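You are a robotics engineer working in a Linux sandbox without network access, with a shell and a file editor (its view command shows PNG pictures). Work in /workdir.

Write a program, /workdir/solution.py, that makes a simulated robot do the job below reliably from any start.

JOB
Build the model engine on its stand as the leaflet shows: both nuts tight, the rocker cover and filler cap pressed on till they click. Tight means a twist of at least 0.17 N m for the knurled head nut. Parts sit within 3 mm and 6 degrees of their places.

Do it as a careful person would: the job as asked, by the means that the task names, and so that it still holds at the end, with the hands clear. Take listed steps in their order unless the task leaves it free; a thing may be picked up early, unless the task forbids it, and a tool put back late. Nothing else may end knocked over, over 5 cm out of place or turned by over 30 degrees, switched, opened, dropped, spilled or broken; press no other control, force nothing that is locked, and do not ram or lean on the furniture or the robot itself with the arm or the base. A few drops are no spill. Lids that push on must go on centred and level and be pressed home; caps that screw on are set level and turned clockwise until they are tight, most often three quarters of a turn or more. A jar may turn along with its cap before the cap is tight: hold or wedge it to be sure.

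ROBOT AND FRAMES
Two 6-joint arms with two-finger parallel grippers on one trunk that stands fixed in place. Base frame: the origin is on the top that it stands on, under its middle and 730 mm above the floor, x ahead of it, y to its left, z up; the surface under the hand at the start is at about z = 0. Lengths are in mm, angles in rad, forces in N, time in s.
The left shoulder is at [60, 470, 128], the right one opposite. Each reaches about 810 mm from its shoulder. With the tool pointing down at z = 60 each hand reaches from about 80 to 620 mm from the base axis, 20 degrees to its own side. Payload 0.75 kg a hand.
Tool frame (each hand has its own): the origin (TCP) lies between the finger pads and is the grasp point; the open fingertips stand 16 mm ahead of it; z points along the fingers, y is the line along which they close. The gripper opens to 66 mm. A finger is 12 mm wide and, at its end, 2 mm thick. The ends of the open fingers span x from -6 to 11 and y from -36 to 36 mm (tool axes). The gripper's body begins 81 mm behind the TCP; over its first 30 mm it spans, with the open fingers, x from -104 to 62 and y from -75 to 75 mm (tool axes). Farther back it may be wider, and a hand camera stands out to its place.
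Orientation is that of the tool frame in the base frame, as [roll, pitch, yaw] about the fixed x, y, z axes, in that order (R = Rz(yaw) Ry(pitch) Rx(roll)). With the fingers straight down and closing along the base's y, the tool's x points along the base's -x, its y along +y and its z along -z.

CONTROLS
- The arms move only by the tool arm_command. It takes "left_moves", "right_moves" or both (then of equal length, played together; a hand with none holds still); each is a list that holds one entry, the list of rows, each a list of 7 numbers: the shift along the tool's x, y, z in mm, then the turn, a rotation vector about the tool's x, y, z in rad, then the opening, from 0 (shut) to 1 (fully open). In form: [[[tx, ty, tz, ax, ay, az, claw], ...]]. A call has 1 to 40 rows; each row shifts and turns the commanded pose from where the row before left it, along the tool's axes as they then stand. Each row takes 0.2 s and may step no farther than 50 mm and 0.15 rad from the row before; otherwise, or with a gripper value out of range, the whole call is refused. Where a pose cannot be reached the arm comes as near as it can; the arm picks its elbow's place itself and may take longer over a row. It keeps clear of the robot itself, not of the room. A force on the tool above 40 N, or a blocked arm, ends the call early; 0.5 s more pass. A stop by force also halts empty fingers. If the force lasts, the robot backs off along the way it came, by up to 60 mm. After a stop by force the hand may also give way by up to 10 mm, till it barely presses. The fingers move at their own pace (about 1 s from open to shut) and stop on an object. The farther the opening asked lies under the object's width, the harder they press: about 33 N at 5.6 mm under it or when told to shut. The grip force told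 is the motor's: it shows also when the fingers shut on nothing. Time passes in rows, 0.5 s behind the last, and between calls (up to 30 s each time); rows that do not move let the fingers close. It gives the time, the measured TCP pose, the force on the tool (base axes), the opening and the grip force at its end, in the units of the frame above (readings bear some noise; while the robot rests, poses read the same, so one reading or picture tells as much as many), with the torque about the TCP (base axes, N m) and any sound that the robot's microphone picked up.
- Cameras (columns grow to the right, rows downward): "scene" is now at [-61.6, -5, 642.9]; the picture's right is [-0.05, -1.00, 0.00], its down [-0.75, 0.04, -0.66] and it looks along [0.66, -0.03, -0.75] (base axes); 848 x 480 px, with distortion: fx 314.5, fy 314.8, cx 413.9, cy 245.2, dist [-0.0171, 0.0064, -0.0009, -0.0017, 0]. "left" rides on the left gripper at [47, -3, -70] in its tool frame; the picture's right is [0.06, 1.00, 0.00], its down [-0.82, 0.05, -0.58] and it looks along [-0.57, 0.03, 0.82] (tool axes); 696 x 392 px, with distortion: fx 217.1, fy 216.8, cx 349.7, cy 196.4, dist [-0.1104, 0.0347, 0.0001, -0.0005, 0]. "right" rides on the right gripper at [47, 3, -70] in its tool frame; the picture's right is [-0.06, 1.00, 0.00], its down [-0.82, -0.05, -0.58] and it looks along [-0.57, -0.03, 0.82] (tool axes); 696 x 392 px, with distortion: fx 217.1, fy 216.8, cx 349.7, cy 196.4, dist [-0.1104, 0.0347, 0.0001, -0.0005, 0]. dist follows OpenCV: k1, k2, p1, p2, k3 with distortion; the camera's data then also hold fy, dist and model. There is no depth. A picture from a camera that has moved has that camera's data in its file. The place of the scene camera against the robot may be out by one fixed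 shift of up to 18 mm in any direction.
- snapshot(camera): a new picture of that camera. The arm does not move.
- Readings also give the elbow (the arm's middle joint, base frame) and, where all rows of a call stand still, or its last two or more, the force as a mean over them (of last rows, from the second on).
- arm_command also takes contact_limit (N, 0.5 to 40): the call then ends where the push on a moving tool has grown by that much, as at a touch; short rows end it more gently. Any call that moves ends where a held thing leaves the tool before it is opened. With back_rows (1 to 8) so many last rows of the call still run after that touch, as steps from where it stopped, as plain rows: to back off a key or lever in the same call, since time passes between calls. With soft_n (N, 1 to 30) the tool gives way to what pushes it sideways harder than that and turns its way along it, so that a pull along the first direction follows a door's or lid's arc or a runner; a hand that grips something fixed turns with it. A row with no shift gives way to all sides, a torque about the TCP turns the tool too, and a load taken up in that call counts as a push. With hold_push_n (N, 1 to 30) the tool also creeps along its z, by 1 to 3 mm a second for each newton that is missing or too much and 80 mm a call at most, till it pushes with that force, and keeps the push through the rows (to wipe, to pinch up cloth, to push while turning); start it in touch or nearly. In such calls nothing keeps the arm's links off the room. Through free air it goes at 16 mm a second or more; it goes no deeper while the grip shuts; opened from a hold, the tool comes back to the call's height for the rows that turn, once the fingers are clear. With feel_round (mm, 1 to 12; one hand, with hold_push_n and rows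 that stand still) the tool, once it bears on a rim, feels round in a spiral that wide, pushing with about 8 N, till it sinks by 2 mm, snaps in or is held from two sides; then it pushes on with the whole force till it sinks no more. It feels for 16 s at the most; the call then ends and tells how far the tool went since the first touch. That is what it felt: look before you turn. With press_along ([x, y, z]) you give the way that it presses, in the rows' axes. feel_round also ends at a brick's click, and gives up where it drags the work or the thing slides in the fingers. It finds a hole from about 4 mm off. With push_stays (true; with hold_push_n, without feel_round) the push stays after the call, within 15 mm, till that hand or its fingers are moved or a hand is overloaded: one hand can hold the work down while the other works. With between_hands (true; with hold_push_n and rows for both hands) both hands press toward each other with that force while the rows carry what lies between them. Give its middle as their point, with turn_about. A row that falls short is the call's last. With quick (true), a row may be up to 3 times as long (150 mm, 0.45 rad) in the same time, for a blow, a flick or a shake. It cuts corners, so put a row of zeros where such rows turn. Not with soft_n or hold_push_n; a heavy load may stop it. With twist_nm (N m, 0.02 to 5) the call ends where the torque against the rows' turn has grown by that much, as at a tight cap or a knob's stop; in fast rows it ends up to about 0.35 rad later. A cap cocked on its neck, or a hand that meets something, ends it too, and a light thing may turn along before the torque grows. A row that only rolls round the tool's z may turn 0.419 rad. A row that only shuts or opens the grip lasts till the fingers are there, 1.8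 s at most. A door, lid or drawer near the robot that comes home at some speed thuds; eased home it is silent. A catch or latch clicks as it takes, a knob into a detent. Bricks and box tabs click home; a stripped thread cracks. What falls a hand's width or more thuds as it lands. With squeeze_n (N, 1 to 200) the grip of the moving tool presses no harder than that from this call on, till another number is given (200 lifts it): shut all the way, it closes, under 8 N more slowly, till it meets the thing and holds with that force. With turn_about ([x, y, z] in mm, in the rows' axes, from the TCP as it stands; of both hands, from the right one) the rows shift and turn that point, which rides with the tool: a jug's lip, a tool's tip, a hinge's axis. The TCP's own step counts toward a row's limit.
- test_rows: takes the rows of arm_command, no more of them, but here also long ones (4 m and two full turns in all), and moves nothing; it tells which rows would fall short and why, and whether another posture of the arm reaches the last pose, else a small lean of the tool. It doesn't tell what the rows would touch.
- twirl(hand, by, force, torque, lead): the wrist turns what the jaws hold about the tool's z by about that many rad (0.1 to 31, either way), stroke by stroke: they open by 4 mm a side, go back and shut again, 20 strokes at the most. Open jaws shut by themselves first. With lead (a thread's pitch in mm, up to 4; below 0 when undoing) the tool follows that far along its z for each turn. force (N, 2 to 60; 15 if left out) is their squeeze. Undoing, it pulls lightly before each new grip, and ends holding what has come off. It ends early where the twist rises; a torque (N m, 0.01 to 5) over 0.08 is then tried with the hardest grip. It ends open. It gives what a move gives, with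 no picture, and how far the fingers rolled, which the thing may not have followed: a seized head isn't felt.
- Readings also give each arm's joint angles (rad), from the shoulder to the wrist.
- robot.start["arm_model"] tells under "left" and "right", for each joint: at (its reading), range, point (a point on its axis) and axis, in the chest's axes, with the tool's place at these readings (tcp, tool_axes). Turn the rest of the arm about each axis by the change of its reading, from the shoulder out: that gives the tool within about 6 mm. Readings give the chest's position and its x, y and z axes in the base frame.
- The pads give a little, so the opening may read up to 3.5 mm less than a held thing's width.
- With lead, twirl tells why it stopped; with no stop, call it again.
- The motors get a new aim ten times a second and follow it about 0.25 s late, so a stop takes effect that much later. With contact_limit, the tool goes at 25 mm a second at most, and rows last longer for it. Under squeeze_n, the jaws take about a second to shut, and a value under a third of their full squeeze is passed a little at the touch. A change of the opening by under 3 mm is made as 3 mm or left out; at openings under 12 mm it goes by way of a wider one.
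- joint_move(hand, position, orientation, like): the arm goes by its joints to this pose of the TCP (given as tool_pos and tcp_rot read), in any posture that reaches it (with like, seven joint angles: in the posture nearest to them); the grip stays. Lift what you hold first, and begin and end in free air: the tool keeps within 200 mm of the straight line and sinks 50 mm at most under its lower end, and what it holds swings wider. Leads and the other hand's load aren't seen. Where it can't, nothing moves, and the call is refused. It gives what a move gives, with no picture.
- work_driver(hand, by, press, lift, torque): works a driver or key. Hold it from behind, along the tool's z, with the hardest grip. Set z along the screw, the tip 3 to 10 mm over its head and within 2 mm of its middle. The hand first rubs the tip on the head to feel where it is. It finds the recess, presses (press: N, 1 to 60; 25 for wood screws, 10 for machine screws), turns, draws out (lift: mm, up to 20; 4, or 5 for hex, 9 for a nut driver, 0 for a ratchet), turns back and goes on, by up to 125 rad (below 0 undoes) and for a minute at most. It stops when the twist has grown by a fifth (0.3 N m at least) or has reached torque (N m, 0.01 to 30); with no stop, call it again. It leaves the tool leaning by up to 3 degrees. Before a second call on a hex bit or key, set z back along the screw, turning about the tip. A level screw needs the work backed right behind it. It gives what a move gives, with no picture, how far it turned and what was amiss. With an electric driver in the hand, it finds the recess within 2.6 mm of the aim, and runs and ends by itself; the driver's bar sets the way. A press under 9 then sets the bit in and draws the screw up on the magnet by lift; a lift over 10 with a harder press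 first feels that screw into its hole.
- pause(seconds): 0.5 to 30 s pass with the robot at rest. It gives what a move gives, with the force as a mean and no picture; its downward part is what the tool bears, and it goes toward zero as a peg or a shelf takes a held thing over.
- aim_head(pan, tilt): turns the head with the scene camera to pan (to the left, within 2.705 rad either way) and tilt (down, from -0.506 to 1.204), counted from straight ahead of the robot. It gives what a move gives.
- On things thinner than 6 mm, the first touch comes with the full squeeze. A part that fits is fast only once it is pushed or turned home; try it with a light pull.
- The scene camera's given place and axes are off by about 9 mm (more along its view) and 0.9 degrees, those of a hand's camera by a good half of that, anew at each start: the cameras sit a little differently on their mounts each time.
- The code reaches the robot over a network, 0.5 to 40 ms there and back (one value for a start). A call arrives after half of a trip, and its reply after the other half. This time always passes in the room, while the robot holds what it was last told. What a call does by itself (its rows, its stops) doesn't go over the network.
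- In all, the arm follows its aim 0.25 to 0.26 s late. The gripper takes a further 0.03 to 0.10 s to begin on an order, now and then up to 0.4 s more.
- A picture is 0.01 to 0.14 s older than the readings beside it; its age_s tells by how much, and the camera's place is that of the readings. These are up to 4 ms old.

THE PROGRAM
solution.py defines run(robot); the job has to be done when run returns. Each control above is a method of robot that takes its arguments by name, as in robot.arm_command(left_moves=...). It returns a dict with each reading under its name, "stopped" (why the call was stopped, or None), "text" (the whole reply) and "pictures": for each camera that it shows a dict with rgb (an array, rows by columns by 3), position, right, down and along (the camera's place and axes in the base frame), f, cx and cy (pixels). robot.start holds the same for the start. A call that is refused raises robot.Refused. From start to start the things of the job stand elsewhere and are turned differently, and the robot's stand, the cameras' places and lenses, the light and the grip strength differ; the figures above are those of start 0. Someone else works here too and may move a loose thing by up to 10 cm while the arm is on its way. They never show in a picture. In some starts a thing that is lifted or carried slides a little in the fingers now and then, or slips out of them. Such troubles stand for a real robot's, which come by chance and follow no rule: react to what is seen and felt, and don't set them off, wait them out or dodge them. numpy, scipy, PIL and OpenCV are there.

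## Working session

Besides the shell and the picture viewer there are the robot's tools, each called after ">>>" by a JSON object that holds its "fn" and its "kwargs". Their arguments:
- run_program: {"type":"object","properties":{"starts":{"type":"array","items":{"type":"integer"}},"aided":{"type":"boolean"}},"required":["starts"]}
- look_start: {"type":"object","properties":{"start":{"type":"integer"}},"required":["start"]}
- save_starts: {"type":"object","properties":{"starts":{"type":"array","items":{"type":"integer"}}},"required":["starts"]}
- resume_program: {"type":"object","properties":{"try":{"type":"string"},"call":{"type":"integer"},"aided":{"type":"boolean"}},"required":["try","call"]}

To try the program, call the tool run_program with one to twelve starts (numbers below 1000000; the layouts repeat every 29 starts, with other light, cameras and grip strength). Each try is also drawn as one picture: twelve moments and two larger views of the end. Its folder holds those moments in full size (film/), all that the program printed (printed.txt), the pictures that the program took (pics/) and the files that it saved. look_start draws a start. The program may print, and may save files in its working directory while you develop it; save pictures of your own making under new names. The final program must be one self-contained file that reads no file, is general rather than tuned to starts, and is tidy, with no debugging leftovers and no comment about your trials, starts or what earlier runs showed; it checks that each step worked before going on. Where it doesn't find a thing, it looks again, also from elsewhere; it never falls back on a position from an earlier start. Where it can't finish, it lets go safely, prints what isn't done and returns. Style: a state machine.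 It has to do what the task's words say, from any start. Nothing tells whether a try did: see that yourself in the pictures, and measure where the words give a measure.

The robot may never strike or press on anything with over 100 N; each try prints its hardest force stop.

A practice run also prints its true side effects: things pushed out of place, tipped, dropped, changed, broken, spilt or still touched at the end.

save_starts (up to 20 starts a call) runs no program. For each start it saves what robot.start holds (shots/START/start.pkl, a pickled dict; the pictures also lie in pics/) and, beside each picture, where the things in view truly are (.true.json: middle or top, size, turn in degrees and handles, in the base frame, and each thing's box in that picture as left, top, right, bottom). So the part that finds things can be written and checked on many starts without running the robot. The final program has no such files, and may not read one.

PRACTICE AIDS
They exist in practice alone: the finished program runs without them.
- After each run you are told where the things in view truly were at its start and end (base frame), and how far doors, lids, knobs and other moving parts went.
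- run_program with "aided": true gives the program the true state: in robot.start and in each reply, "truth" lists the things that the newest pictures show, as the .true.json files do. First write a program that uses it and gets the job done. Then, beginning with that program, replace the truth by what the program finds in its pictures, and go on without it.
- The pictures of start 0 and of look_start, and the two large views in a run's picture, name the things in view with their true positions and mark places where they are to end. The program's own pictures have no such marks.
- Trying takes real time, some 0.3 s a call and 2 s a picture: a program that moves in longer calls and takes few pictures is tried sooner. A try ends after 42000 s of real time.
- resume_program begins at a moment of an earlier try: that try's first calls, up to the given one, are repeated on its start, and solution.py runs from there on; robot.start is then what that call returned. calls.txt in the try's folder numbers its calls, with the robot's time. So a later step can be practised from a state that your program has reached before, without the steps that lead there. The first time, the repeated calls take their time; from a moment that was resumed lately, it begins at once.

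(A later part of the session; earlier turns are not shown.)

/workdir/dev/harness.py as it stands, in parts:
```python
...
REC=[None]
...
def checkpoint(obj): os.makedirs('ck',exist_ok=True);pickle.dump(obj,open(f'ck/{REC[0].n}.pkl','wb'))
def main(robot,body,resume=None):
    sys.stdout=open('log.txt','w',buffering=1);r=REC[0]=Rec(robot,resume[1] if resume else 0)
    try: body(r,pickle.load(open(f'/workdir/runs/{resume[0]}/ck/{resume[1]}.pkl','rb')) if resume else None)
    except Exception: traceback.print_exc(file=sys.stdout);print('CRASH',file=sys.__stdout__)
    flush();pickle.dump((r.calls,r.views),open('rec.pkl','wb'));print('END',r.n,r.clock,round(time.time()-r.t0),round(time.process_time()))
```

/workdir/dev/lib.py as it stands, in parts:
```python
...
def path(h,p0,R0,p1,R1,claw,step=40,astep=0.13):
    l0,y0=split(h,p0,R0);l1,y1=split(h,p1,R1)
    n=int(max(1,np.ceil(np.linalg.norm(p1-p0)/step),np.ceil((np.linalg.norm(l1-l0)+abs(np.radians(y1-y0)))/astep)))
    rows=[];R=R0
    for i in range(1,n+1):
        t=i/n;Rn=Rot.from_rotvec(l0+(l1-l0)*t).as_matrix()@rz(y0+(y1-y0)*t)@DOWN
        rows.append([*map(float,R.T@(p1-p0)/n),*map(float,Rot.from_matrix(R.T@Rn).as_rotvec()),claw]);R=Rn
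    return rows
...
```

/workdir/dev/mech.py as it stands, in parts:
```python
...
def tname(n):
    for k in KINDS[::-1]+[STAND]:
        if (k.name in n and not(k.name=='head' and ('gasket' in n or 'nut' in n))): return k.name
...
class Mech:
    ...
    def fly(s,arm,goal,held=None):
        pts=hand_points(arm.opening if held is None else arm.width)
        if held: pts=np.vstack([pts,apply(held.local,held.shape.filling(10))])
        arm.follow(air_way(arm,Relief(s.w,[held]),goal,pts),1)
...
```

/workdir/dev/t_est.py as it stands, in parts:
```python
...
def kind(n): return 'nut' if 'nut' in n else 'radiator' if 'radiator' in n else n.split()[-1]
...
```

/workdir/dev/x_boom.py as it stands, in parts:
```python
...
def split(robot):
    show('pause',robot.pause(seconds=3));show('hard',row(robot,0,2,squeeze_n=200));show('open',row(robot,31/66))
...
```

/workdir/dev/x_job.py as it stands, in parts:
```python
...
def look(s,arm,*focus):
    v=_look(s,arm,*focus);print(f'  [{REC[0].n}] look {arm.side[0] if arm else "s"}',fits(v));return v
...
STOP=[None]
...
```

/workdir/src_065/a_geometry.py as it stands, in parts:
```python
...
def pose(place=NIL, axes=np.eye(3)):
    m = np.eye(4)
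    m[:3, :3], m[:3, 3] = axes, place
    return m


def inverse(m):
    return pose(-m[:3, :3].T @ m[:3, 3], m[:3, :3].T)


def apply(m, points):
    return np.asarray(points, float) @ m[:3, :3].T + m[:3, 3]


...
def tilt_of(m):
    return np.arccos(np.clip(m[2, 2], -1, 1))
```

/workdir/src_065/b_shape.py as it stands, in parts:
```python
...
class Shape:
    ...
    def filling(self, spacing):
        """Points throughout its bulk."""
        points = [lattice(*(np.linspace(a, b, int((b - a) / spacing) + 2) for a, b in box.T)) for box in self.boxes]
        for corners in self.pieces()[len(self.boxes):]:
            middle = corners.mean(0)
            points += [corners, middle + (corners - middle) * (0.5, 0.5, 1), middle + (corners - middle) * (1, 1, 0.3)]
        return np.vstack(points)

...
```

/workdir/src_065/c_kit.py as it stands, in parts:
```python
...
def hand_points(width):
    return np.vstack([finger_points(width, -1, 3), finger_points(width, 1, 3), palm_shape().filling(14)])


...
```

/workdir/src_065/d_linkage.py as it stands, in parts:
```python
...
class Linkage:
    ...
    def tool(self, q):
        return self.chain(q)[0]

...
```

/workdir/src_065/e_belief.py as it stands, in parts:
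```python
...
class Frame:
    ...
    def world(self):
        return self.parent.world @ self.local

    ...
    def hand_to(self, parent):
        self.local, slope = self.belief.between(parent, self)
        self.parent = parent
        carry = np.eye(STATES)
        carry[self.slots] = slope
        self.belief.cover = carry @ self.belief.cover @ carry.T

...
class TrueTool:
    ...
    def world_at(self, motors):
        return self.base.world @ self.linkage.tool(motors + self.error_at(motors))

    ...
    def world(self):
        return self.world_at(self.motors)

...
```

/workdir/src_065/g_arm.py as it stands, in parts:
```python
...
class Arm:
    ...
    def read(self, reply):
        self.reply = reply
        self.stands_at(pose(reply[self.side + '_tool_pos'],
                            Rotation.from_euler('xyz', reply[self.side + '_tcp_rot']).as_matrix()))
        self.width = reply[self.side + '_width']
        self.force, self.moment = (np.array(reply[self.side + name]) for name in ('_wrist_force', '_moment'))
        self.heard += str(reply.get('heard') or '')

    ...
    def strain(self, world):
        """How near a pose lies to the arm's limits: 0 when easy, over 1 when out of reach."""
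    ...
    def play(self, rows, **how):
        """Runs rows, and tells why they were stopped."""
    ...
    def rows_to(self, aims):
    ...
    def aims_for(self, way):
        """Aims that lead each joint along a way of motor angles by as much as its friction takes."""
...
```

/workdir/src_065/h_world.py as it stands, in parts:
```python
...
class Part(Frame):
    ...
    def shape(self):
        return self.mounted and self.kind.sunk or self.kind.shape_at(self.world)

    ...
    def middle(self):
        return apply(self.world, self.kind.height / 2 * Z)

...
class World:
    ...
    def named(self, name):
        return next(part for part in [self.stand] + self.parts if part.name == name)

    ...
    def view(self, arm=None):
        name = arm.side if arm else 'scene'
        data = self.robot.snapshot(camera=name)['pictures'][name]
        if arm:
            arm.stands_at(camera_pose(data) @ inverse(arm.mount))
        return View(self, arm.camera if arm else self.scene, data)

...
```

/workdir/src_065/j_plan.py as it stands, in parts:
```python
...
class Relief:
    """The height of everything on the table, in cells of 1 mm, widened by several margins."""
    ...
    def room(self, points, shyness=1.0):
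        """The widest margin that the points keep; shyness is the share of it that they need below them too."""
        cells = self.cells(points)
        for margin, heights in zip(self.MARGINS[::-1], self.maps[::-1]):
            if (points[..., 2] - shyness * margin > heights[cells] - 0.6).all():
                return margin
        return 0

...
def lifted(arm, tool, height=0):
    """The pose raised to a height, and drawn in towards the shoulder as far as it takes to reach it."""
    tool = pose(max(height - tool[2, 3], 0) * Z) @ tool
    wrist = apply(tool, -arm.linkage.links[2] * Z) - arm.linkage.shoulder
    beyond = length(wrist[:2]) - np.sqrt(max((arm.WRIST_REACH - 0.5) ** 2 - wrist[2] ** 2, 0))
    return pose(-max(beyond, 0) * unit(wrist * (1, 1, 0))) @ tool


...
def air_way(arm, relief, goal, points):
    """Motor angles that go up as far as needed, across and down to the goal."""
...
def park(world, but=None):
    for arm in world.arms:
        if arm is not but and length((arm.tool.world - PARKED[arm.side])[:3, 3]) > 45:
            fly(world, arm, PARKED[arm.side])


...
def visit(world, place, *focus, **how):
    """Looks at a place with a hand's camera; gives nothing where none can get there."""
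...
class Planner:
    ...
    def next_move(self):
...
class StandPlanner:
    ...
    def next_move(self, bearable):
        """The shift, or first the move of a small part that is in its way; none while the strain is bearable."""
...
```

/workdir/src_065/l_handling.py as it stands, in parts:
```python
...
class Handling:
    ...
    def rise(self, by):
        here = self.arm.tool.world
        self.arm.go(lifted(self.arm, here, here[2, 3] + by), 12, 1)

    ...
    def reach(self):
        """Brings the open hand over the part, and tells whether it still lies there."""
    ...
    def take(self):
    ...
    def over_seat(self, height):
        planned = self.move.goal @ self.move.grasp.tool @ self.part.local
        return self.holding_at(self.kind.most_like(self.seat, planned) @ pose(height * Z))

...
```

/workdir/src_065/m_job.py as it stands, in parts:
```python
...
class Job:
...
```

View /workdir/runs/065_start469/film.png

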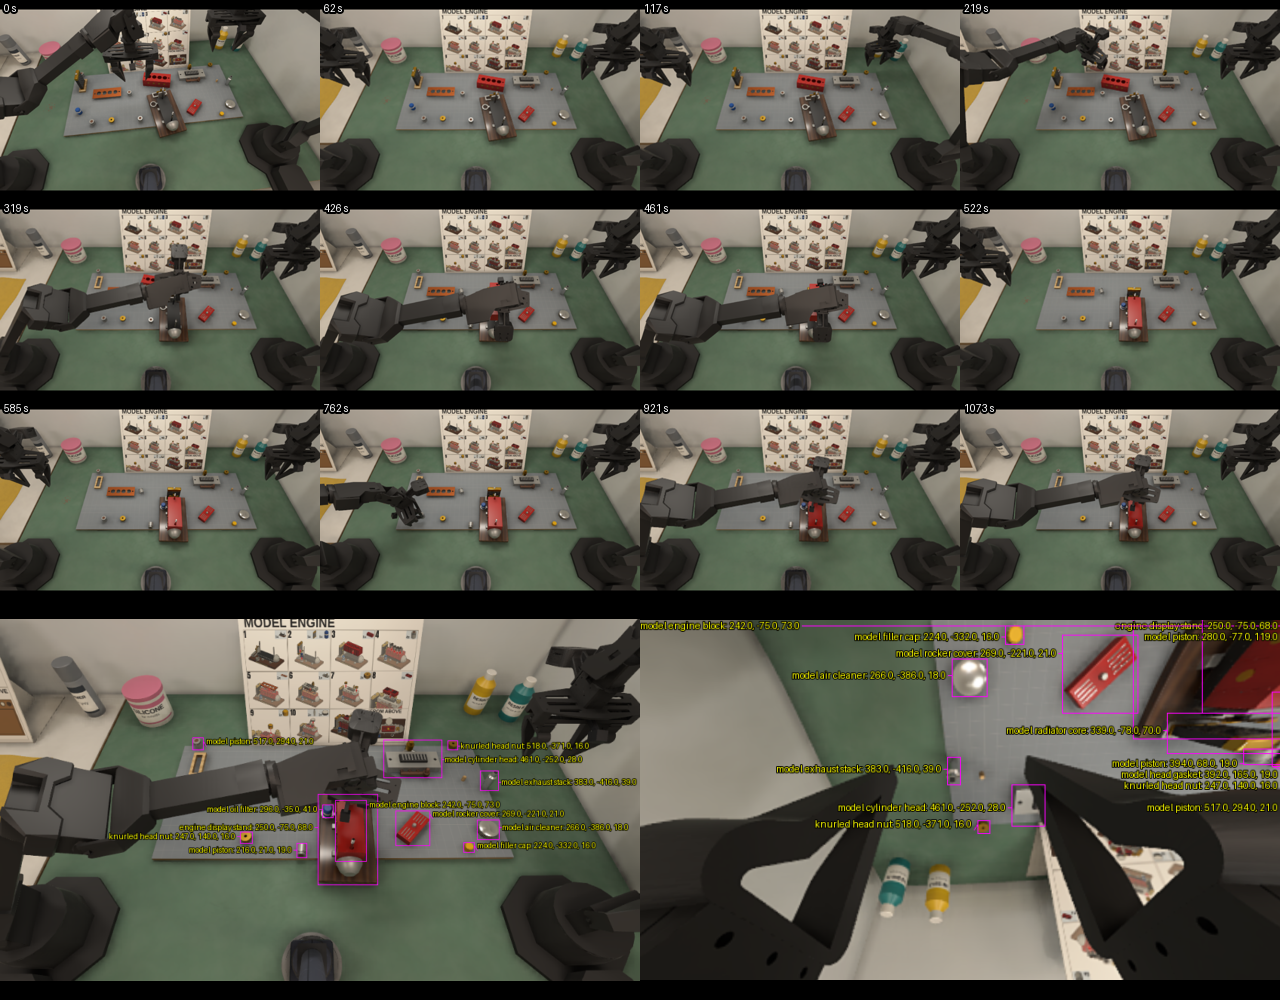

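```bash
cd /workdir && sed -n 200,250p runs/065_start469/log.txt | cut -c1-220; echo; sed -n 368,400p runs/065_start470/log.txt | cut -c1-220; echo; sed -n 70,150p runs/065_start471/log.txt | cut -c1-220
```

```text
  [206] look l stand:229,0.77,0.5 filter:56,0.68,1.7 diator:30,0.86,1.1 block:261,0.89,0.3  cover:27,0.96,1.6
   share 0.68
   seated True [ 0.2  0.4  0.1 -0.1  0.1  0. ]
   seated True [ 0.2  0.4  0.1 -0.1  0.1  0. ]
== [206] t=361 real=457 CHOOSE block 
== [218] t=361 real=458 PICK block me [433.1  -1.   29.7] z8.7 y76.5 T0.1 | true [433.0, 0.0, 30.0] [9.0, 51.0] y76.0 T0
   move block right cost 1.8 mounts True lean [10, 11] goal [241.7 -75.   51.3] T1
  [221] look r block:201,0.87,0.5 gasket:157,0.79,0.5
  [223] look r block:200,0.87,0.5 gasket:172,0.78,0.8
  [225] look r block:198,0.84,0.7 gasket:178,0.79,0.7
      take [-0.9  0.4 -0.1] [-0.5  0.3  1.3]
  [232] look r block:185,0.81,0.5 gasket:97,0.76,0.4
  [234] look r block:185,0.77,0.3 gasket:75,0.82,0.4
== [234] t=383 real=479 INSERT block me [431.8  -0.8  62.3] z41.3 y76.6 T0.3 | true [432.0, 0.0, 63.0] [41.0, 84.0] y77.0 T0
  [235] look s stand:319,0.80,0.8 diator:82,0.92,0.8 gasket:224,0.94,0.2 head:92,0.89,0.2  cover:120,0.86,0.3
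  [236] arm_command stopped in row 11 (right hand): the held thing left the tool; the commanded pose is now the measured one {}
Setback: stopped in row 11 (right hand): the held thing left the tool; the commanded pose is now the measured one
== [236] t=386 real=485 RECOVER block me [300.8 -34.3 180.1] z159.2 y24.2 T2.6 | true [432.0, 0.0, 63.0] [41.0, 84.0] y77.0 T0
== [241] t=395 real=490 SEARCH block me [301.1 -32.1 177.4] z156.4 y24.2 T2.9 | true [432.0, 0.0, 63.0] [41.0, 84.0] y77.0 T0
  ADOPT block 0.64 True me [337.5  40.2  30. ] z9.0 y152.9 T0.0 | true [338.0, 41.0, 30.0] [9.0, 51.0] y-27.0 T180
== [244] t=399 real=495 CHOOSE block me [337.5  40.2  30. ] z9.0 y152.9 T0.0 | true [338.0, 41.0, 30.0] [9.0, 51.0] y-27.0 T180
== [256] t=399 real=497 PICK block me [337.5  40.2  30. ] z9.0 y152.9 T0.0 | true [338.0, 41.0, 30.0] [9.0, 51.0] y-27.0 T180
   move block left cost 3.0 mounts True lean [30, 31] goal [241.4 -74.8  51.3] T1
  [258] look l block:224,0.53,0.6 stand:148,0.80,0.8 diator:100,0.79,1.6 gasket:94,0.95,0.7
  [260] look l block:224,0.54,0.7 stand:134,0.79,0.5 diator:68,0.82,1.2 gasket:109,0.94,1.2
  [262] look l block:224,0.53,0.3 stand:126,0.88,0.7 diator:42,0.74,0.9 gasket:129,0.92,0.3
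      take [-1.2 -0.3 -0. ] [-1.4  1.5  2.4]
  [265] look l block:205,0.48,0.7 stand:124,0.89,0.6 diator:31,0.73,0.9 gasket:151,0.90,0.6
  [267] look l block:205,0.47,0.2 stand:160,0.79,0.5 diator:72,0.85,0.6 gasket:143,0.93,0.2
== [267] t=416 real=516 INSERT block me [337.2  41.1  65.8] z44.8 y152.8 T0.2 | true [338.0, 43.0, 66.0] [45.0, 87.0] y-27.0 T180
  [268] look s stand:321,0.80,0.3 diator:82,0.95,0.3 head:302,0.88,0.3  cover:120,0.86,0.4
  [270] look l block:205,0.45,0.2
  [271] look s stand:53,0.77,0.8 gasket:143,0.93,0.4 head:47,0.93,0.1  cover:80,0.84,0.3
  [273] look l block:205,0.45,0.1
  [275] look l block:205,0.46,0.2 stand:49,0.55,0.9 diator:40,0.89,2.8
  [277] look l block:205,0.45,0.1  cover:109,0.66,0.9
  [280] look l block:205,0.45,0.1  cover:103,0.62,0.4
  [281] look s stand:50,0.80,0.5 gasket:168,0.93,0.2 head:135,0.82,0.2  cover:59,0.94,0.5
  [283] look l block:205,0.46,0.0  cover:98,0.60,0.5
   align [0. 0. 0.] [ 3.8 -0.6  0.1] 0.3 7.8
  [285] look l block:205,0.45,0.0  cover:103,0.67,0.5
   align [0. 0. 0.] [ 2.2 -0.5  0. ] 0.2 7.0
  [287] look l block:205,0.46,0.0  cover:105,0.63,0.2
   align [0. 0. 0.] [ 0.8 -0.8  0. ] 0.0 5.4
  [289] look l block:205,0.46,0.0  cover:104,0.62,0.3
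   align [0. 0. 0.] [ 0.8 -0.4  0. ] -0.0 6.2
      sink 5.0 F0 -> 80.2 [0.5 0.  0. ] [  1.6 -11.9   0.8] 0.2
      sink 5.0 F0 -> 77.8 [ 0.4 -0.8  0. ] [  0.9 -10.    1.3] 0.1
      sink 5.0 F0 -> 77.8 [ 0.4 -0.9  0. ] [ 0.6 -5.3 -0.1] 0.1
      sink 5.0 F2.5 -> 77.8 [ 0.4 -0.7  0. ] [ 0.   2.8 -2.5] 0.1
  [294] look l block:205,0.46,0.0  cover:108,0.61,0.5

      sink 12.0 F0 -> 7.8 [0. 0. 0.] [ 1.1 -1.5  1.8] 0.2
      sink 8.6 F0 -> 0.3 [0. 0. 0.] [0.1 0.7 8.4] 0.2
== [546] t=544 real=804 CHECK piston me [271.9 -50.9  81.5] z69.5 y135.1 T0.4 | true [269.0, -52.0, 97.0] [85.0, 110.0] y90.0 T1
  [548] look l stand:107,0.61,1.1 piston:17,0.97,1.0 diator:30,0.83,0.2 block:130,0.67,1.8
   share 0.97
   seated True [-0.1  0.3  0.5 -0.1 -0.   0. ]
   seated True [-0.1  0.3  0.5 -0.1 -0.   0. ]
== [548] t=546 real=807 CHOOSE gasket 
== [560] t=546 real=809 PICK gasket me [393.7 166.7  19. ] z18.2 y90.1 T0.1 | true [392.0, 165.0, 19.0] [18.0, 20.0] y-90.0 T0
   move gasket left cost 2.2 mounts True lean [20, 20] goal [308.9 -50.5 106.2] T0
  [562] look l gasket:224,0.93,0.2 stand:77,0.57,0.8
  [564] look l gasket:224,0.93,0.4 stand:28,0.73,7.7
  [566] look l gasket:202,0.93,1.0
      take [ 0.8  0.9 -1. ] [-0.1 -0.8  2.5]
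  [570] look l gasket:182,0.91,0.5
  [571] arm_command stopped in row 6 (left hand): the held thing left the tool; the commanded pose is now the measured one {}
Setback: stopped in row 6 (left hand): the held thing left the tool; the commanded pose is now the measured one
== [571] t=560 real=824 RECOVER gasket me [393.8 167.   53.5] z52.7 y90.1 T0.4 | true [392.0, 166.0, 19.0] [18.0, 20.0] y-90.0 T0
== [576] t=569 real=828 SEARCH gasket me [393.3 166.5  53.3] z52.5 y90.2 T0.5 | true [392.0, 166.0, 19.0] [18.0, 20.0] y-90.0 T0
  ADOPT gasket 0.87 True me [393.4 168.1  18.8] z18.0 y90.0 T0.0 | true [391.0, 166.0, 19.0] [18.0, 20.0] y-90.0 T0
== [579] t=573 real=833 CHOOSE gasket me [393.4 168.1  18.8] z18.0 y90.0 T0.0 | true [391.0, 166.0, 19.0] [18.0, 20.0] y-90.0 T0
== [591] t=573 real=834 PICK gasket me [393.4 168.1  18.8] z18.0 y90.0 T0.0 | true [391.0, 166.0, 19.0] [18.0, 20.0] y-90.0 T0
   move gasket left cost 2.1 mounts True lean [20, 20] goal [309.4 -49.2 105.7] T0
  [593] look l gasket:224,0.93,1.0 stand:53,0.41,1.1!
  [595] look l gasket:224,0.94,0.9 stand:28,0.69,4.0
  [597] look l gasket:199,0.93,0.8
      take [ 0.3 -0.  -1. ] [ 4.1 -5.1  4.4]
  [601] look l gasket:176,0.91,0.7
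  [603] look l gasket:175,0.87,0.3 stand:24,0.55,0.1
== [603] t=587 real=852 INSERT gasket me [392.5 168.7  53.8] z53.1 y90.5 T0.3 | true [391.0, 168.0, 54.0] [52.0, 55.0] y-90.0 T1
  [604] look s stand:206,0.80,0.7 diator:86,0.92,0.3 block:214,0.64,0.4 head:302,0.86,0.3  cover:120,0.79,0.3
  [606] look l gasket:176,0.86,0.5
  [607] look s stand:111,0.82,0.5 block:31,0.92,2.0 head:229,0.83,0.1  cover:120,0.79,0.3

  [64] look r stand:186,0.63,0.6 gasket:111,0.89,0.7  cover:39,0.76,0.4
      take [ 0.2  0.4 -0.4] [0.3 0.3 1.9]
  [67] look r stand:156,0.64,0.5 gasket:93,0.88,0.6  cover:39,0.79,0.7
== [67] t=126 real=174 DRAG radiator me [376.8 -31.   38.9] z8.9 y-178.9 T0.1 | true [376.0, -32.0, 70.0] [9.0, 130.0] y-179.0 T0
      drag F3 19 [-0.   0.1  1.6] [ 1.5 -4.5  0.8]
  [71] look r stand:252,0.68,2.7 gasket:80,0.94,0.3  cover:40,0.95,0.7
== [71] t=132 real=186 CHOOSE radiator me [358.5 -39.4  38.6] z8.6 y163.2 T0.1 | true [358.0, -40.0, 70.0] [9.0, 130.0] y163.0 T0
== [71] t=132 real=187 PICK radiator me [452.3 284.5  54.1] z9.1 y90.2 T0.1 | true [452.0, 283.0, 54.0] [9.0, 99.0] y-90.0 T0
   move radiator left cost 2.9 mounts True lean [40, 40] goal [443.8 -65.1  24.8] T0
  [74] look l diator:73,0.74,2.2 block:222,0.82,0.4 gasket:198,0.82,0.6
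  [76] look l diator:87,0.80,0.9 block:168,0.75,0.6 gasket:142,0.79,0.5
  [78] look l diator:106,0.73,0.7 block:85,0.77,0.9 gasket:48,0.90,0.1
      take [0.4 0.3 0.2] [0.8 0.1 1.7]
  [81] look l diator:92,0.79,1.1 block:17,0.95,0.4 gasket:46,0.89,0.5
  [82] arm_command stopped in row 5 (left hand): the held thing left the tool; the commanded pose is now the measured one {}
Setback: stopped in row 5 (left hand): the held thing left the tool; the commanded pose is now the measured one
== [82] t=150 real=206 RECOVER radiator me [452.  282.5  88. ] z43.0 y89.6 T0.8 | true [452.0, 283.0, 54.0] [9.0, 99.0] y-90.0 T0
== [87] t=158 real=214 SEARCH radiator me [452.4 283.3  86.7] z41.7 y89.4 T0.5 | true [452.0, 283.0, 54.0] [9.0, 99.0] y-90.0 T0
  ADOPT radiator 0.62 True me [452.7 284.5  54. ] z9.0 y91.0 T0.0 | true [452.0, 284.0, 54.0] [9.0, 99.0] y-90.0 T0
== [90] t=163 real=220 CHOOSE radiator me [452.7 284.5  54. ] z9.0 y91.0 T0.0 | true [452.0, 284.0, 54.0] [9.0, 99.0] y-90.0 T0
== [90] t=163 real=220 PICK radiator me [452.7 284.5  54. ] z9.0 y91.0 T0.0 | true [452.0, 284.0, 54.0] [9.0, 99.0] y-90.0 T0
   move radiator left cost 2.9 mounts True lean [40, 40] goal [444.1 -65.4  24.9] T0
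  [92] look l diator:70,0.77,1.4 block:221,0.82,0.3 gasket:205,0.80,0.2
  [94] look l diator:85,0.82,0.5 block:169,0.79,0.3 gasket:139,0.75,0.8
  [96] look l diator:97,0.76,0.9 block:83,0.82,0.6 gasket:47,0.91,1.3
      take [0.8 0.5 0.9] [ 0.9 -0.4  2.3]
  [99] look l diator:90,0.83,1.6 block:19,0.93,0.5 gasket:45,0.89,0.6
  [101] look l diator:90,0.88,0.7 block:15,0.95,0.3 gasket:50,0.92,0.5
== [101] t=176 real=235 INSERT radiator me [451.4 284.5  88.9] z43.9 y89.8 T1.2 | true [450.0, 284.0, 88.0] [43.0, 134.0] y-90.0 T1
  [102] look s stand:349,0.78,0.3 block:292,0.92,0.4 gasket:224,0.89,0.3 head:302,0.78,0.2  cover:120,0.85,0.5
  [104] look l diator:70,0.91,0.6 head:293,0.73,1.1
  [105] look s stand:328,0.76,0.2 gasket:149,0.87,0.4 head:302,0.80,0.0  cover:119,0.85,0.4
  [107] look l diator:69,0.93,0.4 head:280,0.74,1.0
  [109] look l diator:61,0.91,0.4 head:271,0.74,1.1
  [110] look s stand:300,0.74,0.2 gasket:143,0.88,0.2 head:302,0.79,0.2  cover:120,0.86,0.4
  [112] look l diator:55,0.90,0.2 stand:22,0.76,0.8 head:278,0.74,0.7
   align [0. 0. 0.] [ 1.6 -0.5  0. ] -0.1 6.2
  [114] look l diator:49,0.88,0.2 stand:27,0.64,0.4 head:274,0.72,0.5
   align [0. 0. 0.] [-1.2  0.6 -0. ] -0.0 4.6
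  [116] look l diator:49,0.86,0.2 stand:28,0.66,0.4 head:268,0.72,0.8
   align [0. 0. 0.] [-0.8  0.6 -0. ] 0.1 3.9
      sink 9.9 F0 -> 4.4 [0.4 0.4 0. ] [ 1.3 -1.   1.8] 0.3
      sink 9.4 F0 -> -0.1 [ 2.7 -0.7  0. ] [ 0.5 -2.3  8.8] 1.0
      sink 4.9 F0 -> -0.1 [ 4.2 -1.2  0. ] [ 0.  -1.3  7.8] 0.4
      sink 4.9 F2.5 -> -0.2 [ 4.1 -1.5  0. ] [-6.6 10.   6.1] 0.3
      sink 4.8 F5.0 -> -0.2 [ 5.  -1.9  0. ] [-3.1  6.6  8.5] 0.5
  [122] look l diator:30,0.82,1.7 stand:38,0.61,0.2 head:239,0.68,0.4
   end 0.4 [ 3.6 -1.7  0. ] 0.1
== [123] t=198 real=277 CHECK radiator me [443.6 -64.7  70.1] z25.1 y163.4 T0.5 | true [444.0, -67.0, 70.0] [25.0, 115.0] y-17.0 T1
  [125] look l diator:70,0.84,2.0 head:249,0.76,0.4
   share 0.84
   seated True [-0.2  0.  -0.   0.1 -0.4 -0. ]
   seated True [-0.2  0.  -0.   0.1 -0.4 -0. ]
== [125] t=200 real=282 CHOOSE oil filter 
== [183] t=200 real=293 PICK oil filter me [176.4 102.5  11.6] z10.8 y-179.0 T87.6 | true [176.0, 103.0, 10.0] [-3.0, 22.0] y-90.0 T90
   move oil filter left cost 5.3 mounts False lean [43, 45] goal [282.6 173.2   8.9] T0
  [185] look l filter:69,0.80,1.2 stand:18,0.84,1.1
  [187] look l filter:70,0.75,1.0
  [189] look l filter:66,0.68,0.8
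      take [-1.5 -0.1 -0. ] [0.4 0.  2.2]
  [192] look l filter:38,0.75,1.7
  [194] look l filter:38,0.73,0.7
== [194] t=213 real=305 SET_DOWN oil filter me [177.3 103.3  46.5] z46.2 y172.6 T88.9 | true [176.0, 103.0, 46.0] [33.0, 58.0] y-91.0 T90
Setback: the arm fell short
== [195] t=216 real=308 RECOVER oil filter me [205.7 137.5 284.6] z275.5 y141.4 T57.7 | true [176.0, 103.0, 46.0] [33.0, 58.0] y-91.0 T90
== [198] t=219 real=310 SET_DOWN oil filter me [206.1 137.4 285.7] z276.6 y140.8 T57.6 | true [176.0, 103.0, 46.0] [33.0, 58.0] y-91.0 T90
  [201] look l filter:37,0.73,0.4
      sink 4.0 F0 -> -0.8 [-220.6  115.6   -1.7] [-1.1 -0.5  4.9] 0.3
      sink 3.0 F0 -> -1.5 [-220.6  115.1   -1.7] [-2.1  2.5 11. ] 0.2
  [209] look l filter:69,0.78,0.9
== [209] t=231 real=323 CHOOSE oil filter me [174.1 102.5  11. ] z10.9 y-113.2 T89.8 | true [174.0, 103.0, 10.0] [-3.0, 22.0] y-89.0 T90
== [271] t=231 real=330 PICK oil filter me [174.1 102.5  11. ] z10.9 y-113.2 T89.8 | true [174.0, 103.0, 10.0] [-3.0, 22.0] y-89.0 T90
   move oil filter left cost 5.4 mounts False lean [45, 45] goal [282.6 173.3   8.9] T0
  [273] look l filter:72,0.80,0.5 stand:22,0.81,1.1
  [275] look l filter:70,0.76,0.6
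  [277] look l filter:66,0.70,0.8
      take [-0.5  0.2  0.8] [-0.1  0.9  1.9]
  [280] look l filter:39,0.75,1.8
  [282] look l filter:39,0.78,0.6
== [282] t=240 real=340 SET_DOWN oil filter me [176.1 104.1  45.7] z45.6 y-146.3 T89.5 | true [175.0, 104.0, 45.0] [32.0, 57.0] y-90.0 T90
  [284] look l filter:39,0.71,1.7
```

```bash
cd /workdir && python3 dev/slides.py 058 064 065 2>&1 | cut -c1-400; cat dev/x_fall.py dev/falls.py dev/fell.py
```

```text
058_start436 n18 F34 piston 403 [-0.7  0.1  7.4] r22
058_start437 n23 F34 nut 1014 [ 1.3  0.1 -2.4] r1 | DROP nut [1031]
058_start438 n16 F34 
058_start439 n17 F34 block 149 [-1.5 -0.1  4.5] r0 | gasket 402 [1.  0.1 2.3] r-0 | cleaner 927 [-2.  -0.5  0.5] r-0
058_start440 n16 F33 
058_start441 n19 F34 adiator 111 [ 2.  -0.1  3.6] r-3 | block 187 [-1.6 -0.   5.9] r1 | piston 353 [-1.2 -0.1  2.5] r-1 | piston 552 [-0.6 -0.1  2. ] r1
058_start442 n19 F34 
058_start443 n18 F31 
058_start444 n17 F34 piston 360 [-2.1  0.1  6.5] r8
058_start445 n14 F34 piston 508 [-0.7  0.1  2.2] r-0
058_start446 n19 F32 piston 427 [-2.1 -0.4  5. ] r8
058_start447 n18 F34 
064_start448 n15 F33 
064_start449 n18 F34 
064_start450 n15 F34 nut 816 [-0.1  0.1  0.1] r10
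064_start451 n18 F34 
064_start452 n17 F34 DROP oil filter [139] | piston 403 [-0.7  0.1  2. ] r3 | gasket 459 [1.4 0.  3.6] r0
064_start453 n17 F29 
064_start454 n16 F34 
064_start455 n18 F34 ler cap 853 [ 0.7  0.2 -2. ] r1 | t stack 907 [-1.8 -0.   4.4] r-2
064_start456 n17 F34 
064_start457 n16 F34 
064_start458 n15 F34 
064_start459 n16 F34 gasket 477 [ 0.5 -0.   2.5] r0 | head 514 [-0.2 -0.1  2.4] r3 | DROP filler cap [858]
065_start460 n15 F34 
065_start461 n15 F32 block 200 [-1.7 -0.1  4.9] r0
065_start462 n15 F34 
065_start463 n17 F34 piston 329 [-1.3  0.1  2. ] r-0
065_start464 n16 F33 
065_start465 n19 F34 piston 388 [-1.1 -0.3  1.8] r0
065_start466 n20 F34 nut 978 [-3.3 -0.5  6.5] r-20
065_start467 n17 F34 
065_start468 n16 F34 
065_start469 n10 F29 DROP block [236]
065_start470 n20 F34 piston 324 [-0.8  0.1  2.2] r-1 | piston 458 [ 0.8 -0.2 -2.5] r-0 | DROP gasket [571]
065_start471 n19 F34 DROP radiator [82]
# landing experiment: drop large parts during the carry, then photograph them (aided)
from x_job import *
import x_job
def drop(h,rng):
    arm=h.arm;w=h.world;u=rng.uniform(0.3,2.2 if h.kind.spans_studs else 1.3)
    pts=np.vstack([hand_points(round(arm.width)),apply(h.part.local,h.kind.shape.filling(10))])
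    way=air_way(arm,Relief(w,h.part),h.over_seat(h.kind.depth+30),pts)
    if u<1: rows=arm.rows_to(arm.aims_for(way[:int(len(way)*u)+1]))
    else:
        arm.follow(way,1);side=rng.uniform(-55,55)*h.kind.spans_studs;u=1000+round(side)
        rows=arm.rows_to(arm.aims_for(arm.straight_way(lifted(arm,pose(side*h.seat[:3,1])@h.over_seat(h.kind.depth+22)),25)))
    arm.opening=min(h.kind.width+8,66);rows[-1][6]=arm.claw;arm.play(rows+[[0.]*6+[arm.claw]]);arm.read(w.robot.pause(seconds=1.5));return u
def true_of(name):
    return next((t for t in REC[0].truth if tname(t['name'])==name),None)
def body(robot,obj):
    s=int(os.getcwd().split('start')[-1]);rng=np.random.default_rng(s)
    job=Job(robot);w=job.world;K={k.name:k for k in KINDS};step=lambda n:(K[n],K[n].seats[0])
    STOP[0]=lambda job,name:name=='choose';job.run(job.survey)
    names=['head','radiator','rocker cover']
    if s%3==0: names=['block']+names[1:]+['head']
    else:
        STOP[0]=lambda job,name:name=='finish';job.steps=[step('block')];job.run(job.choose)
    STOP[0]=None;shots=[]
    for n in names:
        try:
            job.steps=[step(n)];p=w.named(n);host=w.named(p.kind.host)
            if n=='rocker cover': keep=(host.parent,host.local.copy());host.put(w.stand,pose(GASKET_TOP*Z),spread(1,1))
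            move=Planner(w,p,host.world@pose(p.kind.seats[0])).next_move()
            if not move.mounts: print('SKIP',n);continue
            h=Handling(w,move,p.kind.seats[0])
            if n=='rocker cover':
                host.put(*keep,spread(1,1));h.host=w.stand;h.spot=pose(HEAD_TOP*Z)
            if not h.reach(): print('SKIP2',n);continue
            h.take();u=drop(h,rng);at=p.middle.copy();p.hand_to(GROUND);p.found=False;w.view(h.arm);t=true_of(n);h.rise(30);park(w);w.view(None);t=true_of(n) or t
            if not t: visit(w,at*(1,1,0)+20*Z,lowest=170);t=true_of(n)
            if not t: print('FELL',n,round(u,2),'unseen',file=sys.__stdout__);continue
            c=np.array(t['centre']);print('FELL',n,round(u,2),'stand-local',apply(inverse(w.stand.world),c).round(),t['foot_top_z'],'T',t['tilt'],file=sys.__stdout__)
            eyes=[]
            for i in range(4):
                v=visit(w,c,(w.board,None),lowest=130-i%2*25,unlike=eyes) if i else w.look(None,(w.board,None))
                if v:
                    if i: eyes.append(v.camera.world[:3,3])
                    checkpoint((job,'search'));shots.append((n,REC[0].n,t))
            park(w)
        except (Setback,Stopped) as e: print('ERR',n,e,file=sys.__stdout__);break
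    pickle.dump(shots,open('fell.pkl','wb'))
# cases of dropped parts: falls(run) -> list of dict(kind, ck, truth, snaps sorted by nearness); CLI: falls.py RUN:kind[:i] ... -> pics/a.png
from t_plan import *
from runs import *
import re
from functools import cache
@cache
def falls(run):
    R=Run(run);L=open(R.d+'/log.txt').read().split('\n');out=[]
    for i,l in enumerate(L):
        if not l.startswith('DROP'): continue
        kind=re.match(r'DROP (.*) row',l)[1];st=[(int(m[1]),m[2]) for m in (re.match(r'== \[(\d+)\] t=\d+ real=\d+ (\w+) '+kind,x) for x in L[i:next((j for j in range(i+1,len(L)) if L[j].startswith(('DROP','SKIP')) or ' CHECK ' in L[j]),len(L))]) if m]
        ck=next((n for n,s in st if s=='SEARCH'),None)
        if ck is None: continue
        end=next((int(m[1])+6 for m in (re.match(r'== \[(\d+)\] t=\d+ real=\d+ PICK',x) for x in L[i:]) if m),99999)
        before=[t['centre'] for c in R.calls if c[0]<ck for t in c[4] or [] if tname(t['name'])==kind and t['centre'][2]<90];snaps=[]
        for c in R.calls:
            if ck<c[0]<=end and c[1]=='snapshot':
                for t in c[4] or []:
                    if tname(t['name'])==kind and (kind not in('piston','nut') or length(np.array(before)-t['centre']).min()>4):
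                        d=json.load(open(R.files[c[0]][:-3]+'json'));p=apply(inverse(camera_pose(d)),np.array(t['centre'],float));u=p[:2]/p[2]*d['f']+(d['cx'],d['cy'])
                        snaps.append((length(p)*(1+abs(u[0]-348)/500+abs(u[1]-130)/200),c[0],u,d['f']/p[2],t,c[2]['camera']))
        if snaps: out.append(dict(R=R,run=os.path.basename(R.d),kind=kind,ck=ck,snaps=sorted(snaps,key=lambda s:s[0])))
    return out
def case(a):
    r,k,*i=a.split(':');return [c for c in falls(r if '_' in r else '042_start'+r) if k in c['kind']][int(i[0]) if i else 0]
if __name__=='__main__':
    ims=[]
    for a in sys.argv[1:]:
        try: c=case(a)
        except IndexError: print('no',a);continue
        _,n,u,s,t,cam=c['snaps'][0];h=int(np.clip(s*(max(t['size'])*.6+25),40,200));im=cv2.getRectSubPix(cv2.imread(c['R'].files[n]),(2*h,2*h),tuple(map(float,u)));im=cv2.resize(im,(260,260),interpolation=cv2.INTER_CUBIC)
        cv2.putText(im,f"{a} {n}{cam[0]} T{t['tilt']}",(4,14),0,.5,(0,255,255),1);ims.append(im)
    while len(ims)%5: ims.append(ims[0]*0)
    cv2.imwrite('/workdir/pics/a.png',np.vstack([np.hstack(ims[i:i+5]) for i in range(0,len(ims),5)]))
# dataset of dropped parts (run 056)
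import sys,json,glob,pickle,time
sys.path[:0]=['/workdir/dev','/workdir/src']
import x_job,harness
from m_job import *
def pics(R):
    L=[l.split() for l in open(R+'/calls.txt')];snaps=[int(l[0]) for l in L if l[-1]=='snapshot']
    F=sorted((f for f in glob.glob(R+'/pics/[0-9]*.png') if '/000_' not in f),key=lambda f:int(f.split('/')[-1].split('_')[0]));return dict(zip(snaps[::-1],F[::-1]))
def cases(prefix='056'):
    for R in sorted(glob.glob(f'/workdir/runs/{prefix}_*')):
        S=pickle.load(open(R+'/fell.pkl','rb'))
        for name in dict.fromkeys(s[0] for s in S): yield R,name,[s[1] for s in S if s[0]==name],[s[2] for s in S if s[0]==name][0]
def data(R,n):
    f=pics(R)[n];d=json.load(open(f[:-3]+'json'));d['rgb']=cv2.imread(f)[...,::-1].copy();return d,f.split('_')[-1][:-4]
def view(R,n):
    job,_=pickle.load(open(f'{R}/ck/{n}.pkl','rb'));x_job.relink(job);w=job.world;d,cam=data(R,n)
    return View(w,w.scene if cam=='scene' else [a for a in w.arms if a.side==cam][0].camera,d),d
def crop(v,d,c,im=None,r=110,size=220):
    p=v.picture.project(apply(inverse(v.camera.world),np.array(c,float)));im=d['rgb'][...,::-1] if im is None else im
    return cv2.resize(cv2.getRectSubPix(np.ascontiguousarray(im),(2*r,2*r),tuple(map(float,p))),(size,size),interpolation=cv2.INTER_CUBIC)
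if __name__=='__main__':
    T=[]
    for R,name,ns,t in cases():
        if t['tilt']>8 and name in sys.argv[1:]:
            for n in ns[1:3]:
                v,d=view(R,n);im=crop(v,d,t['centre']);cv2.putText(im,f"{R[-3:]} {n} T{t['tilt']}",(2,12),0,.45,(0,255,255));T.append(im)
    T+=[T[0]*0]*(-len(T)%6);cv2.imwrite('/tmp/a.png',np.vstack([np.hstack(T[i:i+6]) for i in range(0,len(T),6)]))
```

```bash
cd /workdir
for d in runs/056_*; do echo -n "$(basename $d) "; grep -h "FELL\|SKIP\|ERR" $d/printed.txt | sed 's/FELL //; s/stand-local//; s/  */ /g' | tr '\n' ';'; echo; done; ls runs/056_start*/pics 2>/dev/null | head -5; cat src/a_geometry.py; cat dev/mech.py | head -40
```

```text
056_start349 head 0.98 [ 7. 122. 14.] [-9.0, 54.0] T 170;radiator 0.87 [-99. -70. 42.] [8.0, 92.0] T 111;rocker cover 1000 [-1. -1. 98.] [95.0, 119.0] T 0;
056_start352 head 0.83 [ 32. 129. 12.] [-8.0, 49.0] T 168;radiator 0.87 [-180. 3. 16.] [8.0, 41.0] T 99;rocker cover 1000 [-12. -1. 91.] [88.0, 112.0] T 180;
056_start356 head 0.83 [ 47. 126. 17.] [-8.0, 61.0] T 168;radiator 0.7 [-112. 69. 17.] [9.0, 43.0] T 90;rocker cover 0.93 [88. 61. 19.] [9.0, 48.0] T 33;
056_start357 block 0.83 [28. 99. 26.] [9.0, 61.0] T 90;radiator 0.58 [-202. 135. 27.] [8.0, 65.0] T 91;rocker cover 0.43 [207. -42. 12.] [9.0, 33.0] T 0;head 957 [ 13. -59. 44.] [-1.0, 107.0] T 35;
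056_start360 block 1042 [-14. 110. 26.] [9.0, 61.0] T 90;radiator 1000 [-134. -11. 26.] [19.0, 52.0] T 102;head 973 [ 1. 1. 140.] [130.0, 168.0] T 0;
056_start363 block 1045 [ 7. 150. 21.] [9.0, 51.0] T 0;radiator 0.82 [-102. 114. 7.] [9.0, 23.0] T 90;rocker cover 0.44 [217. -67. 12.] [9.0, 33.0] T 0;head 974 [ 34. -72. 21.] [4.0, 56.0] T 175;
056_start365 head 1029 [-13. 115. 14.] [-9.0, 54.0] T 170;radiator 0.93 [-78. -86. 37.] [8.0, 84.0] T 103;rocker cover 0.5 [-17. -86. 21.] [9.0, 52.0] T 14;
056_start370 radiator 1000 [-94. 2. 61.] [25.0, 115.0] T 0;rocker cover 0.42 [ 196. -225. 12.] [9.0, 33.0] T 0;
056_start371 head 0.92 [ -4. -61. 55.] [-1.0, 127.0] T 63;radiator 1000 [-115. 133. -3.] [0.0, 14.0] T 90;rocker cover 0.39 [ 15. -314. 13.] [9.0, 33.0] T 0;
056_start372 block 1016 [-3. -3. 65.] [53.0, 95.0] T 0;radiator 0.49 [ -5. -126. 29.] [9.0, 65.0] T 90;rocker cover 0.35 [-239. 82. 12.] [9.0, 33.0] T 0;head 1025 [ 2. 153. 9.] [-23.0, 58.0] T 162;
056_start373 head 1004 [ 1. 6. 105.] [95.0, 133.0] T 0;radiator 1000 [-96. 4. 66.] [25.0, 125.0] T 13;rocker cover 1000 [ 1. -0. 118.] [116.0, 140.0] T 0;
056_start374 head 0.53 [107. 76. 31.] [0.0, 80.0] T 20;radiator 0.86 [-107. 79. 17.] [9.0, 43.0] T 90;rocker cover 0.56 [115. -16. 12.] [9.0, 33.0] T 0;
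"""Builds the model engine on its stand, in the order of the leaflet.

The parts are found, and then followed, by fitting their known shapes to the edges in the pictures. One Kalman filter
holds their poses together with the errors of the arms and the cameras, so that each picture also calibrates the robot.
The job itself is the state machine at the end of the file.
"""

import re
from dataclasses import dataclass, replace
from functools import cache, cached_property
from itertools import product

import cv2
import numpy as np
from scipy.spatial.transform import Rotation

# ----------------------------------------------------------------------------
# Poses: 4 x 4 matrices, in mm
# ----------------------------------------------------------------------------

DEG = np.pi / 180
X, Y, Z = np.eye(3)
NIL = np.zeros(3)
DOWN = np.diag([-1.0, 1.0, -1.0])


def rot(vector):
    return cv2.Rodrigues(np.array(vector, float))[0]


def rotvec(matrix):
    return Rotation.from_matrix(matrix).as_rotvec()


def pose(place=NIL, axes=np.eye(3)):
    m = np.eye(4)
    m[:3, :3], m[:3, 3] = axes, place
    return m


def inverse(m):
    return pose(-m[:3, :3].T @ m[:3, 3], m[:3, :3].T)


def apply(m, points):
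    return np.asarray(points, float) @ m[:3, :3].T + m[:3, 3]


def nudge(twist):
    """The pose for a shift and a rotation vector."""
    return pose(twist[:3], rot(twist[3:]))


def twist_of(m):
    return np.r_[m[:3, 3], rotvec(m[:3, :3])]


def adjoint(m):
    """Carries a small twist from the inner frame of a pose to its outer frame."""
    a = np.zeros((6, 6))
    a[:3, :3] = a[3:, 3:] = m[:3, :3]
    a[:3, 3:] = cross(m[:3, 3], m[:3, :3].T).T
    return a


def cross(a, b):
    return a[..., [1, 2, 0]] * b[..., [2, 0, 1]] - a[..., [2, 0, 1]] * b[..., [1, 2, 0]]


def length(v):
    return np.sqrt(np.einsum('...i,...i', v, v))


def unit(v):
    return v / (length(v)[..., None] + 1e-12)


def bearing(v):
    return np.arctan2(v[1], v[0])


def swing(a, b):
    """The shortest rotation vector that takes direction a to direction b."""
    axis = cross(a, b)
    return unit(axis) * np.arctan2(length(axis), np.dot(a, b))


def lattice(*levels):
    return np.stack(np.meshgrid(*levels, indexing='ij'), -1).reshape(-1, len(levels))


def ring(count):
    angles = np.arange(count) * 2 * np.pi / count
    return np.c_[np.cos(angles), np.sin(angles), np.zeros(count)]


def spin(angle):
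    return pose(NIL, rot(angle * Z))


def blend(a, b, share):
    """The pose that far along the straight way from a to b."""
    return a @ nudge(share * twist_of(inverse(a) @ b))


def tilt_of(m):
    return np.arccos(np.clip(m[2, 2], -1, 1))
from harness import *
from j_plan import *
import harness
KIND={k.name:k for k in KINDS}
PARK={'left':pose((270,380,230),DOWN),'right':pose((300,-400,230),DOWN)}
MOVED=spread((25,25,1),(1,1,8))
def tname(n):
    for k in KINDS[::-1]+[STAND]:
        if (k.name in n and not(k.name=='head' and ('gasket' in n or 'nut' in n))): return k.name
def tpose(t):
    k=tname(t['name']);c=t['centre'];T=pose([c[0],c[1],t['foot_top_z'][0]],rot(t['yaw']*DEG*Z))
    return T@pose(8*X) if k=='stand' else T@pose(-3.5*Y) if k=='head' else T
class Mech:
    def __init__(s,robot):
        s.robot=robot;s.w=w=World(robot);s.i=0
        for a in w.arms: a.take_aim(a.linkage.angles(PARK[a.side]))
        robot.aim_head(pan=0,tilt=1.0);d=robot.snapshot(camera='scene')['pictures']['scene'];w.scene.put(GROUND,camera_pose(d),spread((7,7,11),.7))
        for t in robot.truth:
            k=tname(t['name'])
            if not k: continue
            p=next(p for p in [w.stand]+w.parts if p.name==k and not p.found);p.put(GROUND,tpose(t),spread((2,2,.4),(.2,.2,1.5)));p.found=True
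        g=w.named('gasket').world;w.board.put(GROUND,pose(g[:3,3]*(1,1,0),g[:3,:3])@spin(90*DEG)@pose((-30,-212,0)),spread((3,3,.1),(.01,.01,1)))
        v=View(w,w.scene,d)
        for p in [w.stand,w.named('block'),w.named('head'),w.named('gasket'),w.named('rocker cover'),w.board]: v.track(p)
        print(fits(v))
        for a,near in zip(w.arms,('block','head')):
            for p,yaw,lean,h in((w.named(near),-70,0,150),(w.named(near),60,0,130),(w.stand,100,25,190),(w.stand,0,20,190),(w.stand,-100,25,190)):
                d=(p.world[:3,3]-a.linkage.shoulder)*(1,1,0);R=rot(bearing(d)*Z)@rot(-lean*DEG*Y)@rot(yaw*DEG*Z)@DOWN
                T=lifted(a,pose(p.world[:3,3]*(1,1,0)+h*Z-unit(d)*h*np.tan(lean*DEG)*.7,R),0)
                s.fly(a,T);v=s.look(a,(p,MOVED),tag='cal')
                if not yaw: w.check_mount(a,robot.snapshot(camera=a.side)['pictures'][a.side])
            print(a.tool.errors[:2]/DEG,a.camera.local[:3,3]);s.fly(a,PARK[a.side])
    def look(s,arm,*focus,tag=''):
        w=s.w;v=w.view(arm)
        for p,lee in focus: v.track(p,lee)
        for p in w.present():
            if p not in v.fits and p.kind.ways<3 and not isinstance(p.parent,TrueTool) and (arm is None or length((inverse(arm.camera.world)@p.world)[:3,3])<300): v.track(p,None,.5)
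        print(f'  [{s.robot.n}] {tag} look',fits(v));return v
    def truth(s,p):
        c=apply(p.world,Z*p.kind.height/2);ts=[t for t in s.robot.truth if tname(t['name'])==p.name]
```

```bash
cd /workdir && cat > dev/x_fall.py <<'E'
# landing experiment: drop large parts during the carry, then photograph them (aided)
from x_job import *
import x_job
def drop(h,rng,twisted):
    arm=h.arm;w=h.world;u=rng.uniform(0.35,0.6 if twisted else 0.9)
    pts=np.vstack([hand_points(round(arm.width)),apply(h.part.local,h.kind.shape.filling(10))])
    way=air_way(arm,Relief(w,h.part),h.over_seat(h.kind.depth+30),pts);way=way[:int(len(way)*u)+1]
    if twisted:
        at=arm.tool.world_at(way[-1]);at[2,3]=max(at[2,3],150)
        for i in range(200):
            goal=at@pose(NIL,rot(np.r_[rng.uniform(-75,75),rng.uniform(-30,30),0]*DEG))
            if arm.strain(goal)<.5 and tilt_of(goal@h.part.local)>(55-i/5)*DEG and Relief(w,h.part).room(apply(goal,pts))>=7: fly(w,arm,goal);break
        rows=[[0.]*7]
    else: rows=arm.rows_to(arm.aims_for(way))
    arm.opening=min(h.kind.width+12,66);rows[-1][6]=arm.claw;arm.play(rows+[[0.]*6+[arm.claw]])
    if twisted: arm.go(lifted(arm,arm.tool.world@pose(-35*Z)))
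    arm.read(w.robot.pause(seconds=1.5));return u
def true_of(name):
    return next((t for t in REC[0].truth if tname(t['name'])==name),None)
def body(robot,obj):
    s=int(os.getcwd().split('start')[-1]);rng=np.random.default_rng(s)
    job=Job(robot);w=job.world;K={k.name:k for k in KINDS};step=lambda n:(K[n],K[n].seats[0])
    STOP[0]=lambda job,name:name=='choose';job.run(job.survey)
    STOP[0]=None;shots=[]
    for n in ['block','radiator','rocker cover','head']:
        try:
            job.steps=[step(n)];p=w.named(n);host=w.named(p.kind.host)
            seat=w.stand.world@pose(HEAD_TOP*Z if n=='rocker cover' else p.kind.seats[0])
            move=Planner(w,p,seat).next_move()
            if not move.mounts: print('SKIP',n);continue
            h=Handling(w,move,p.kind.seats[0])
            if n=='rocker cover': h.host=w.stand;h.spot=pose(HEAD_TOP*Z)
            if not h.reach(): print('SKIP2',n);continue
            h.take();tw=n!='radiator' and rng.uniform()<.8;u=drop(h,rng,tw);at=p.middle.copy();p.hand_to(GROUND);p.found=False;w.view(h.arm);t=true_of(n);h.rise(30);park(w);w.view(None);t=true_of(n) or t
            if not t: visit(w,at*(1,1,0)+20*Z,lowest=170);t=true_of(n)
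            if not t: print('FELL',n,round(u,2),'unseen',file=sys.__stdout__);continue
            c=np.array(t['centre']);print('FELL',n,tw,round(u,2),apply(inverse(w.stand.world),c).round(),t['foot_top_z'],'T',t['tilt'],h.arm.heard)
            eyes=[]
            for i in range(4):
                v=visit(w,c,(w.board,None),lowest=130-i%2*25,unlike=eyes) if i else w.look(None,(w.board,None))
                if v:
                    if i: eyes.append(v.camera.world[:3,3])
                    checkpoint((job,'search'));shots.append((n,REC[0].n,t))
            park(w)
        except (Setback,Stopped) as e: print('ERR',n,e);break
    pickle.dump(shots,open('fell.pkl','wb'))
E
cat > solution.py <<'E'
import sys; sys.path[:0]=['/workdir/dev']
import harness,x_fall
def run(robot): harness.main(robot,x_fall.body)
E
```

```text
(no output)
```

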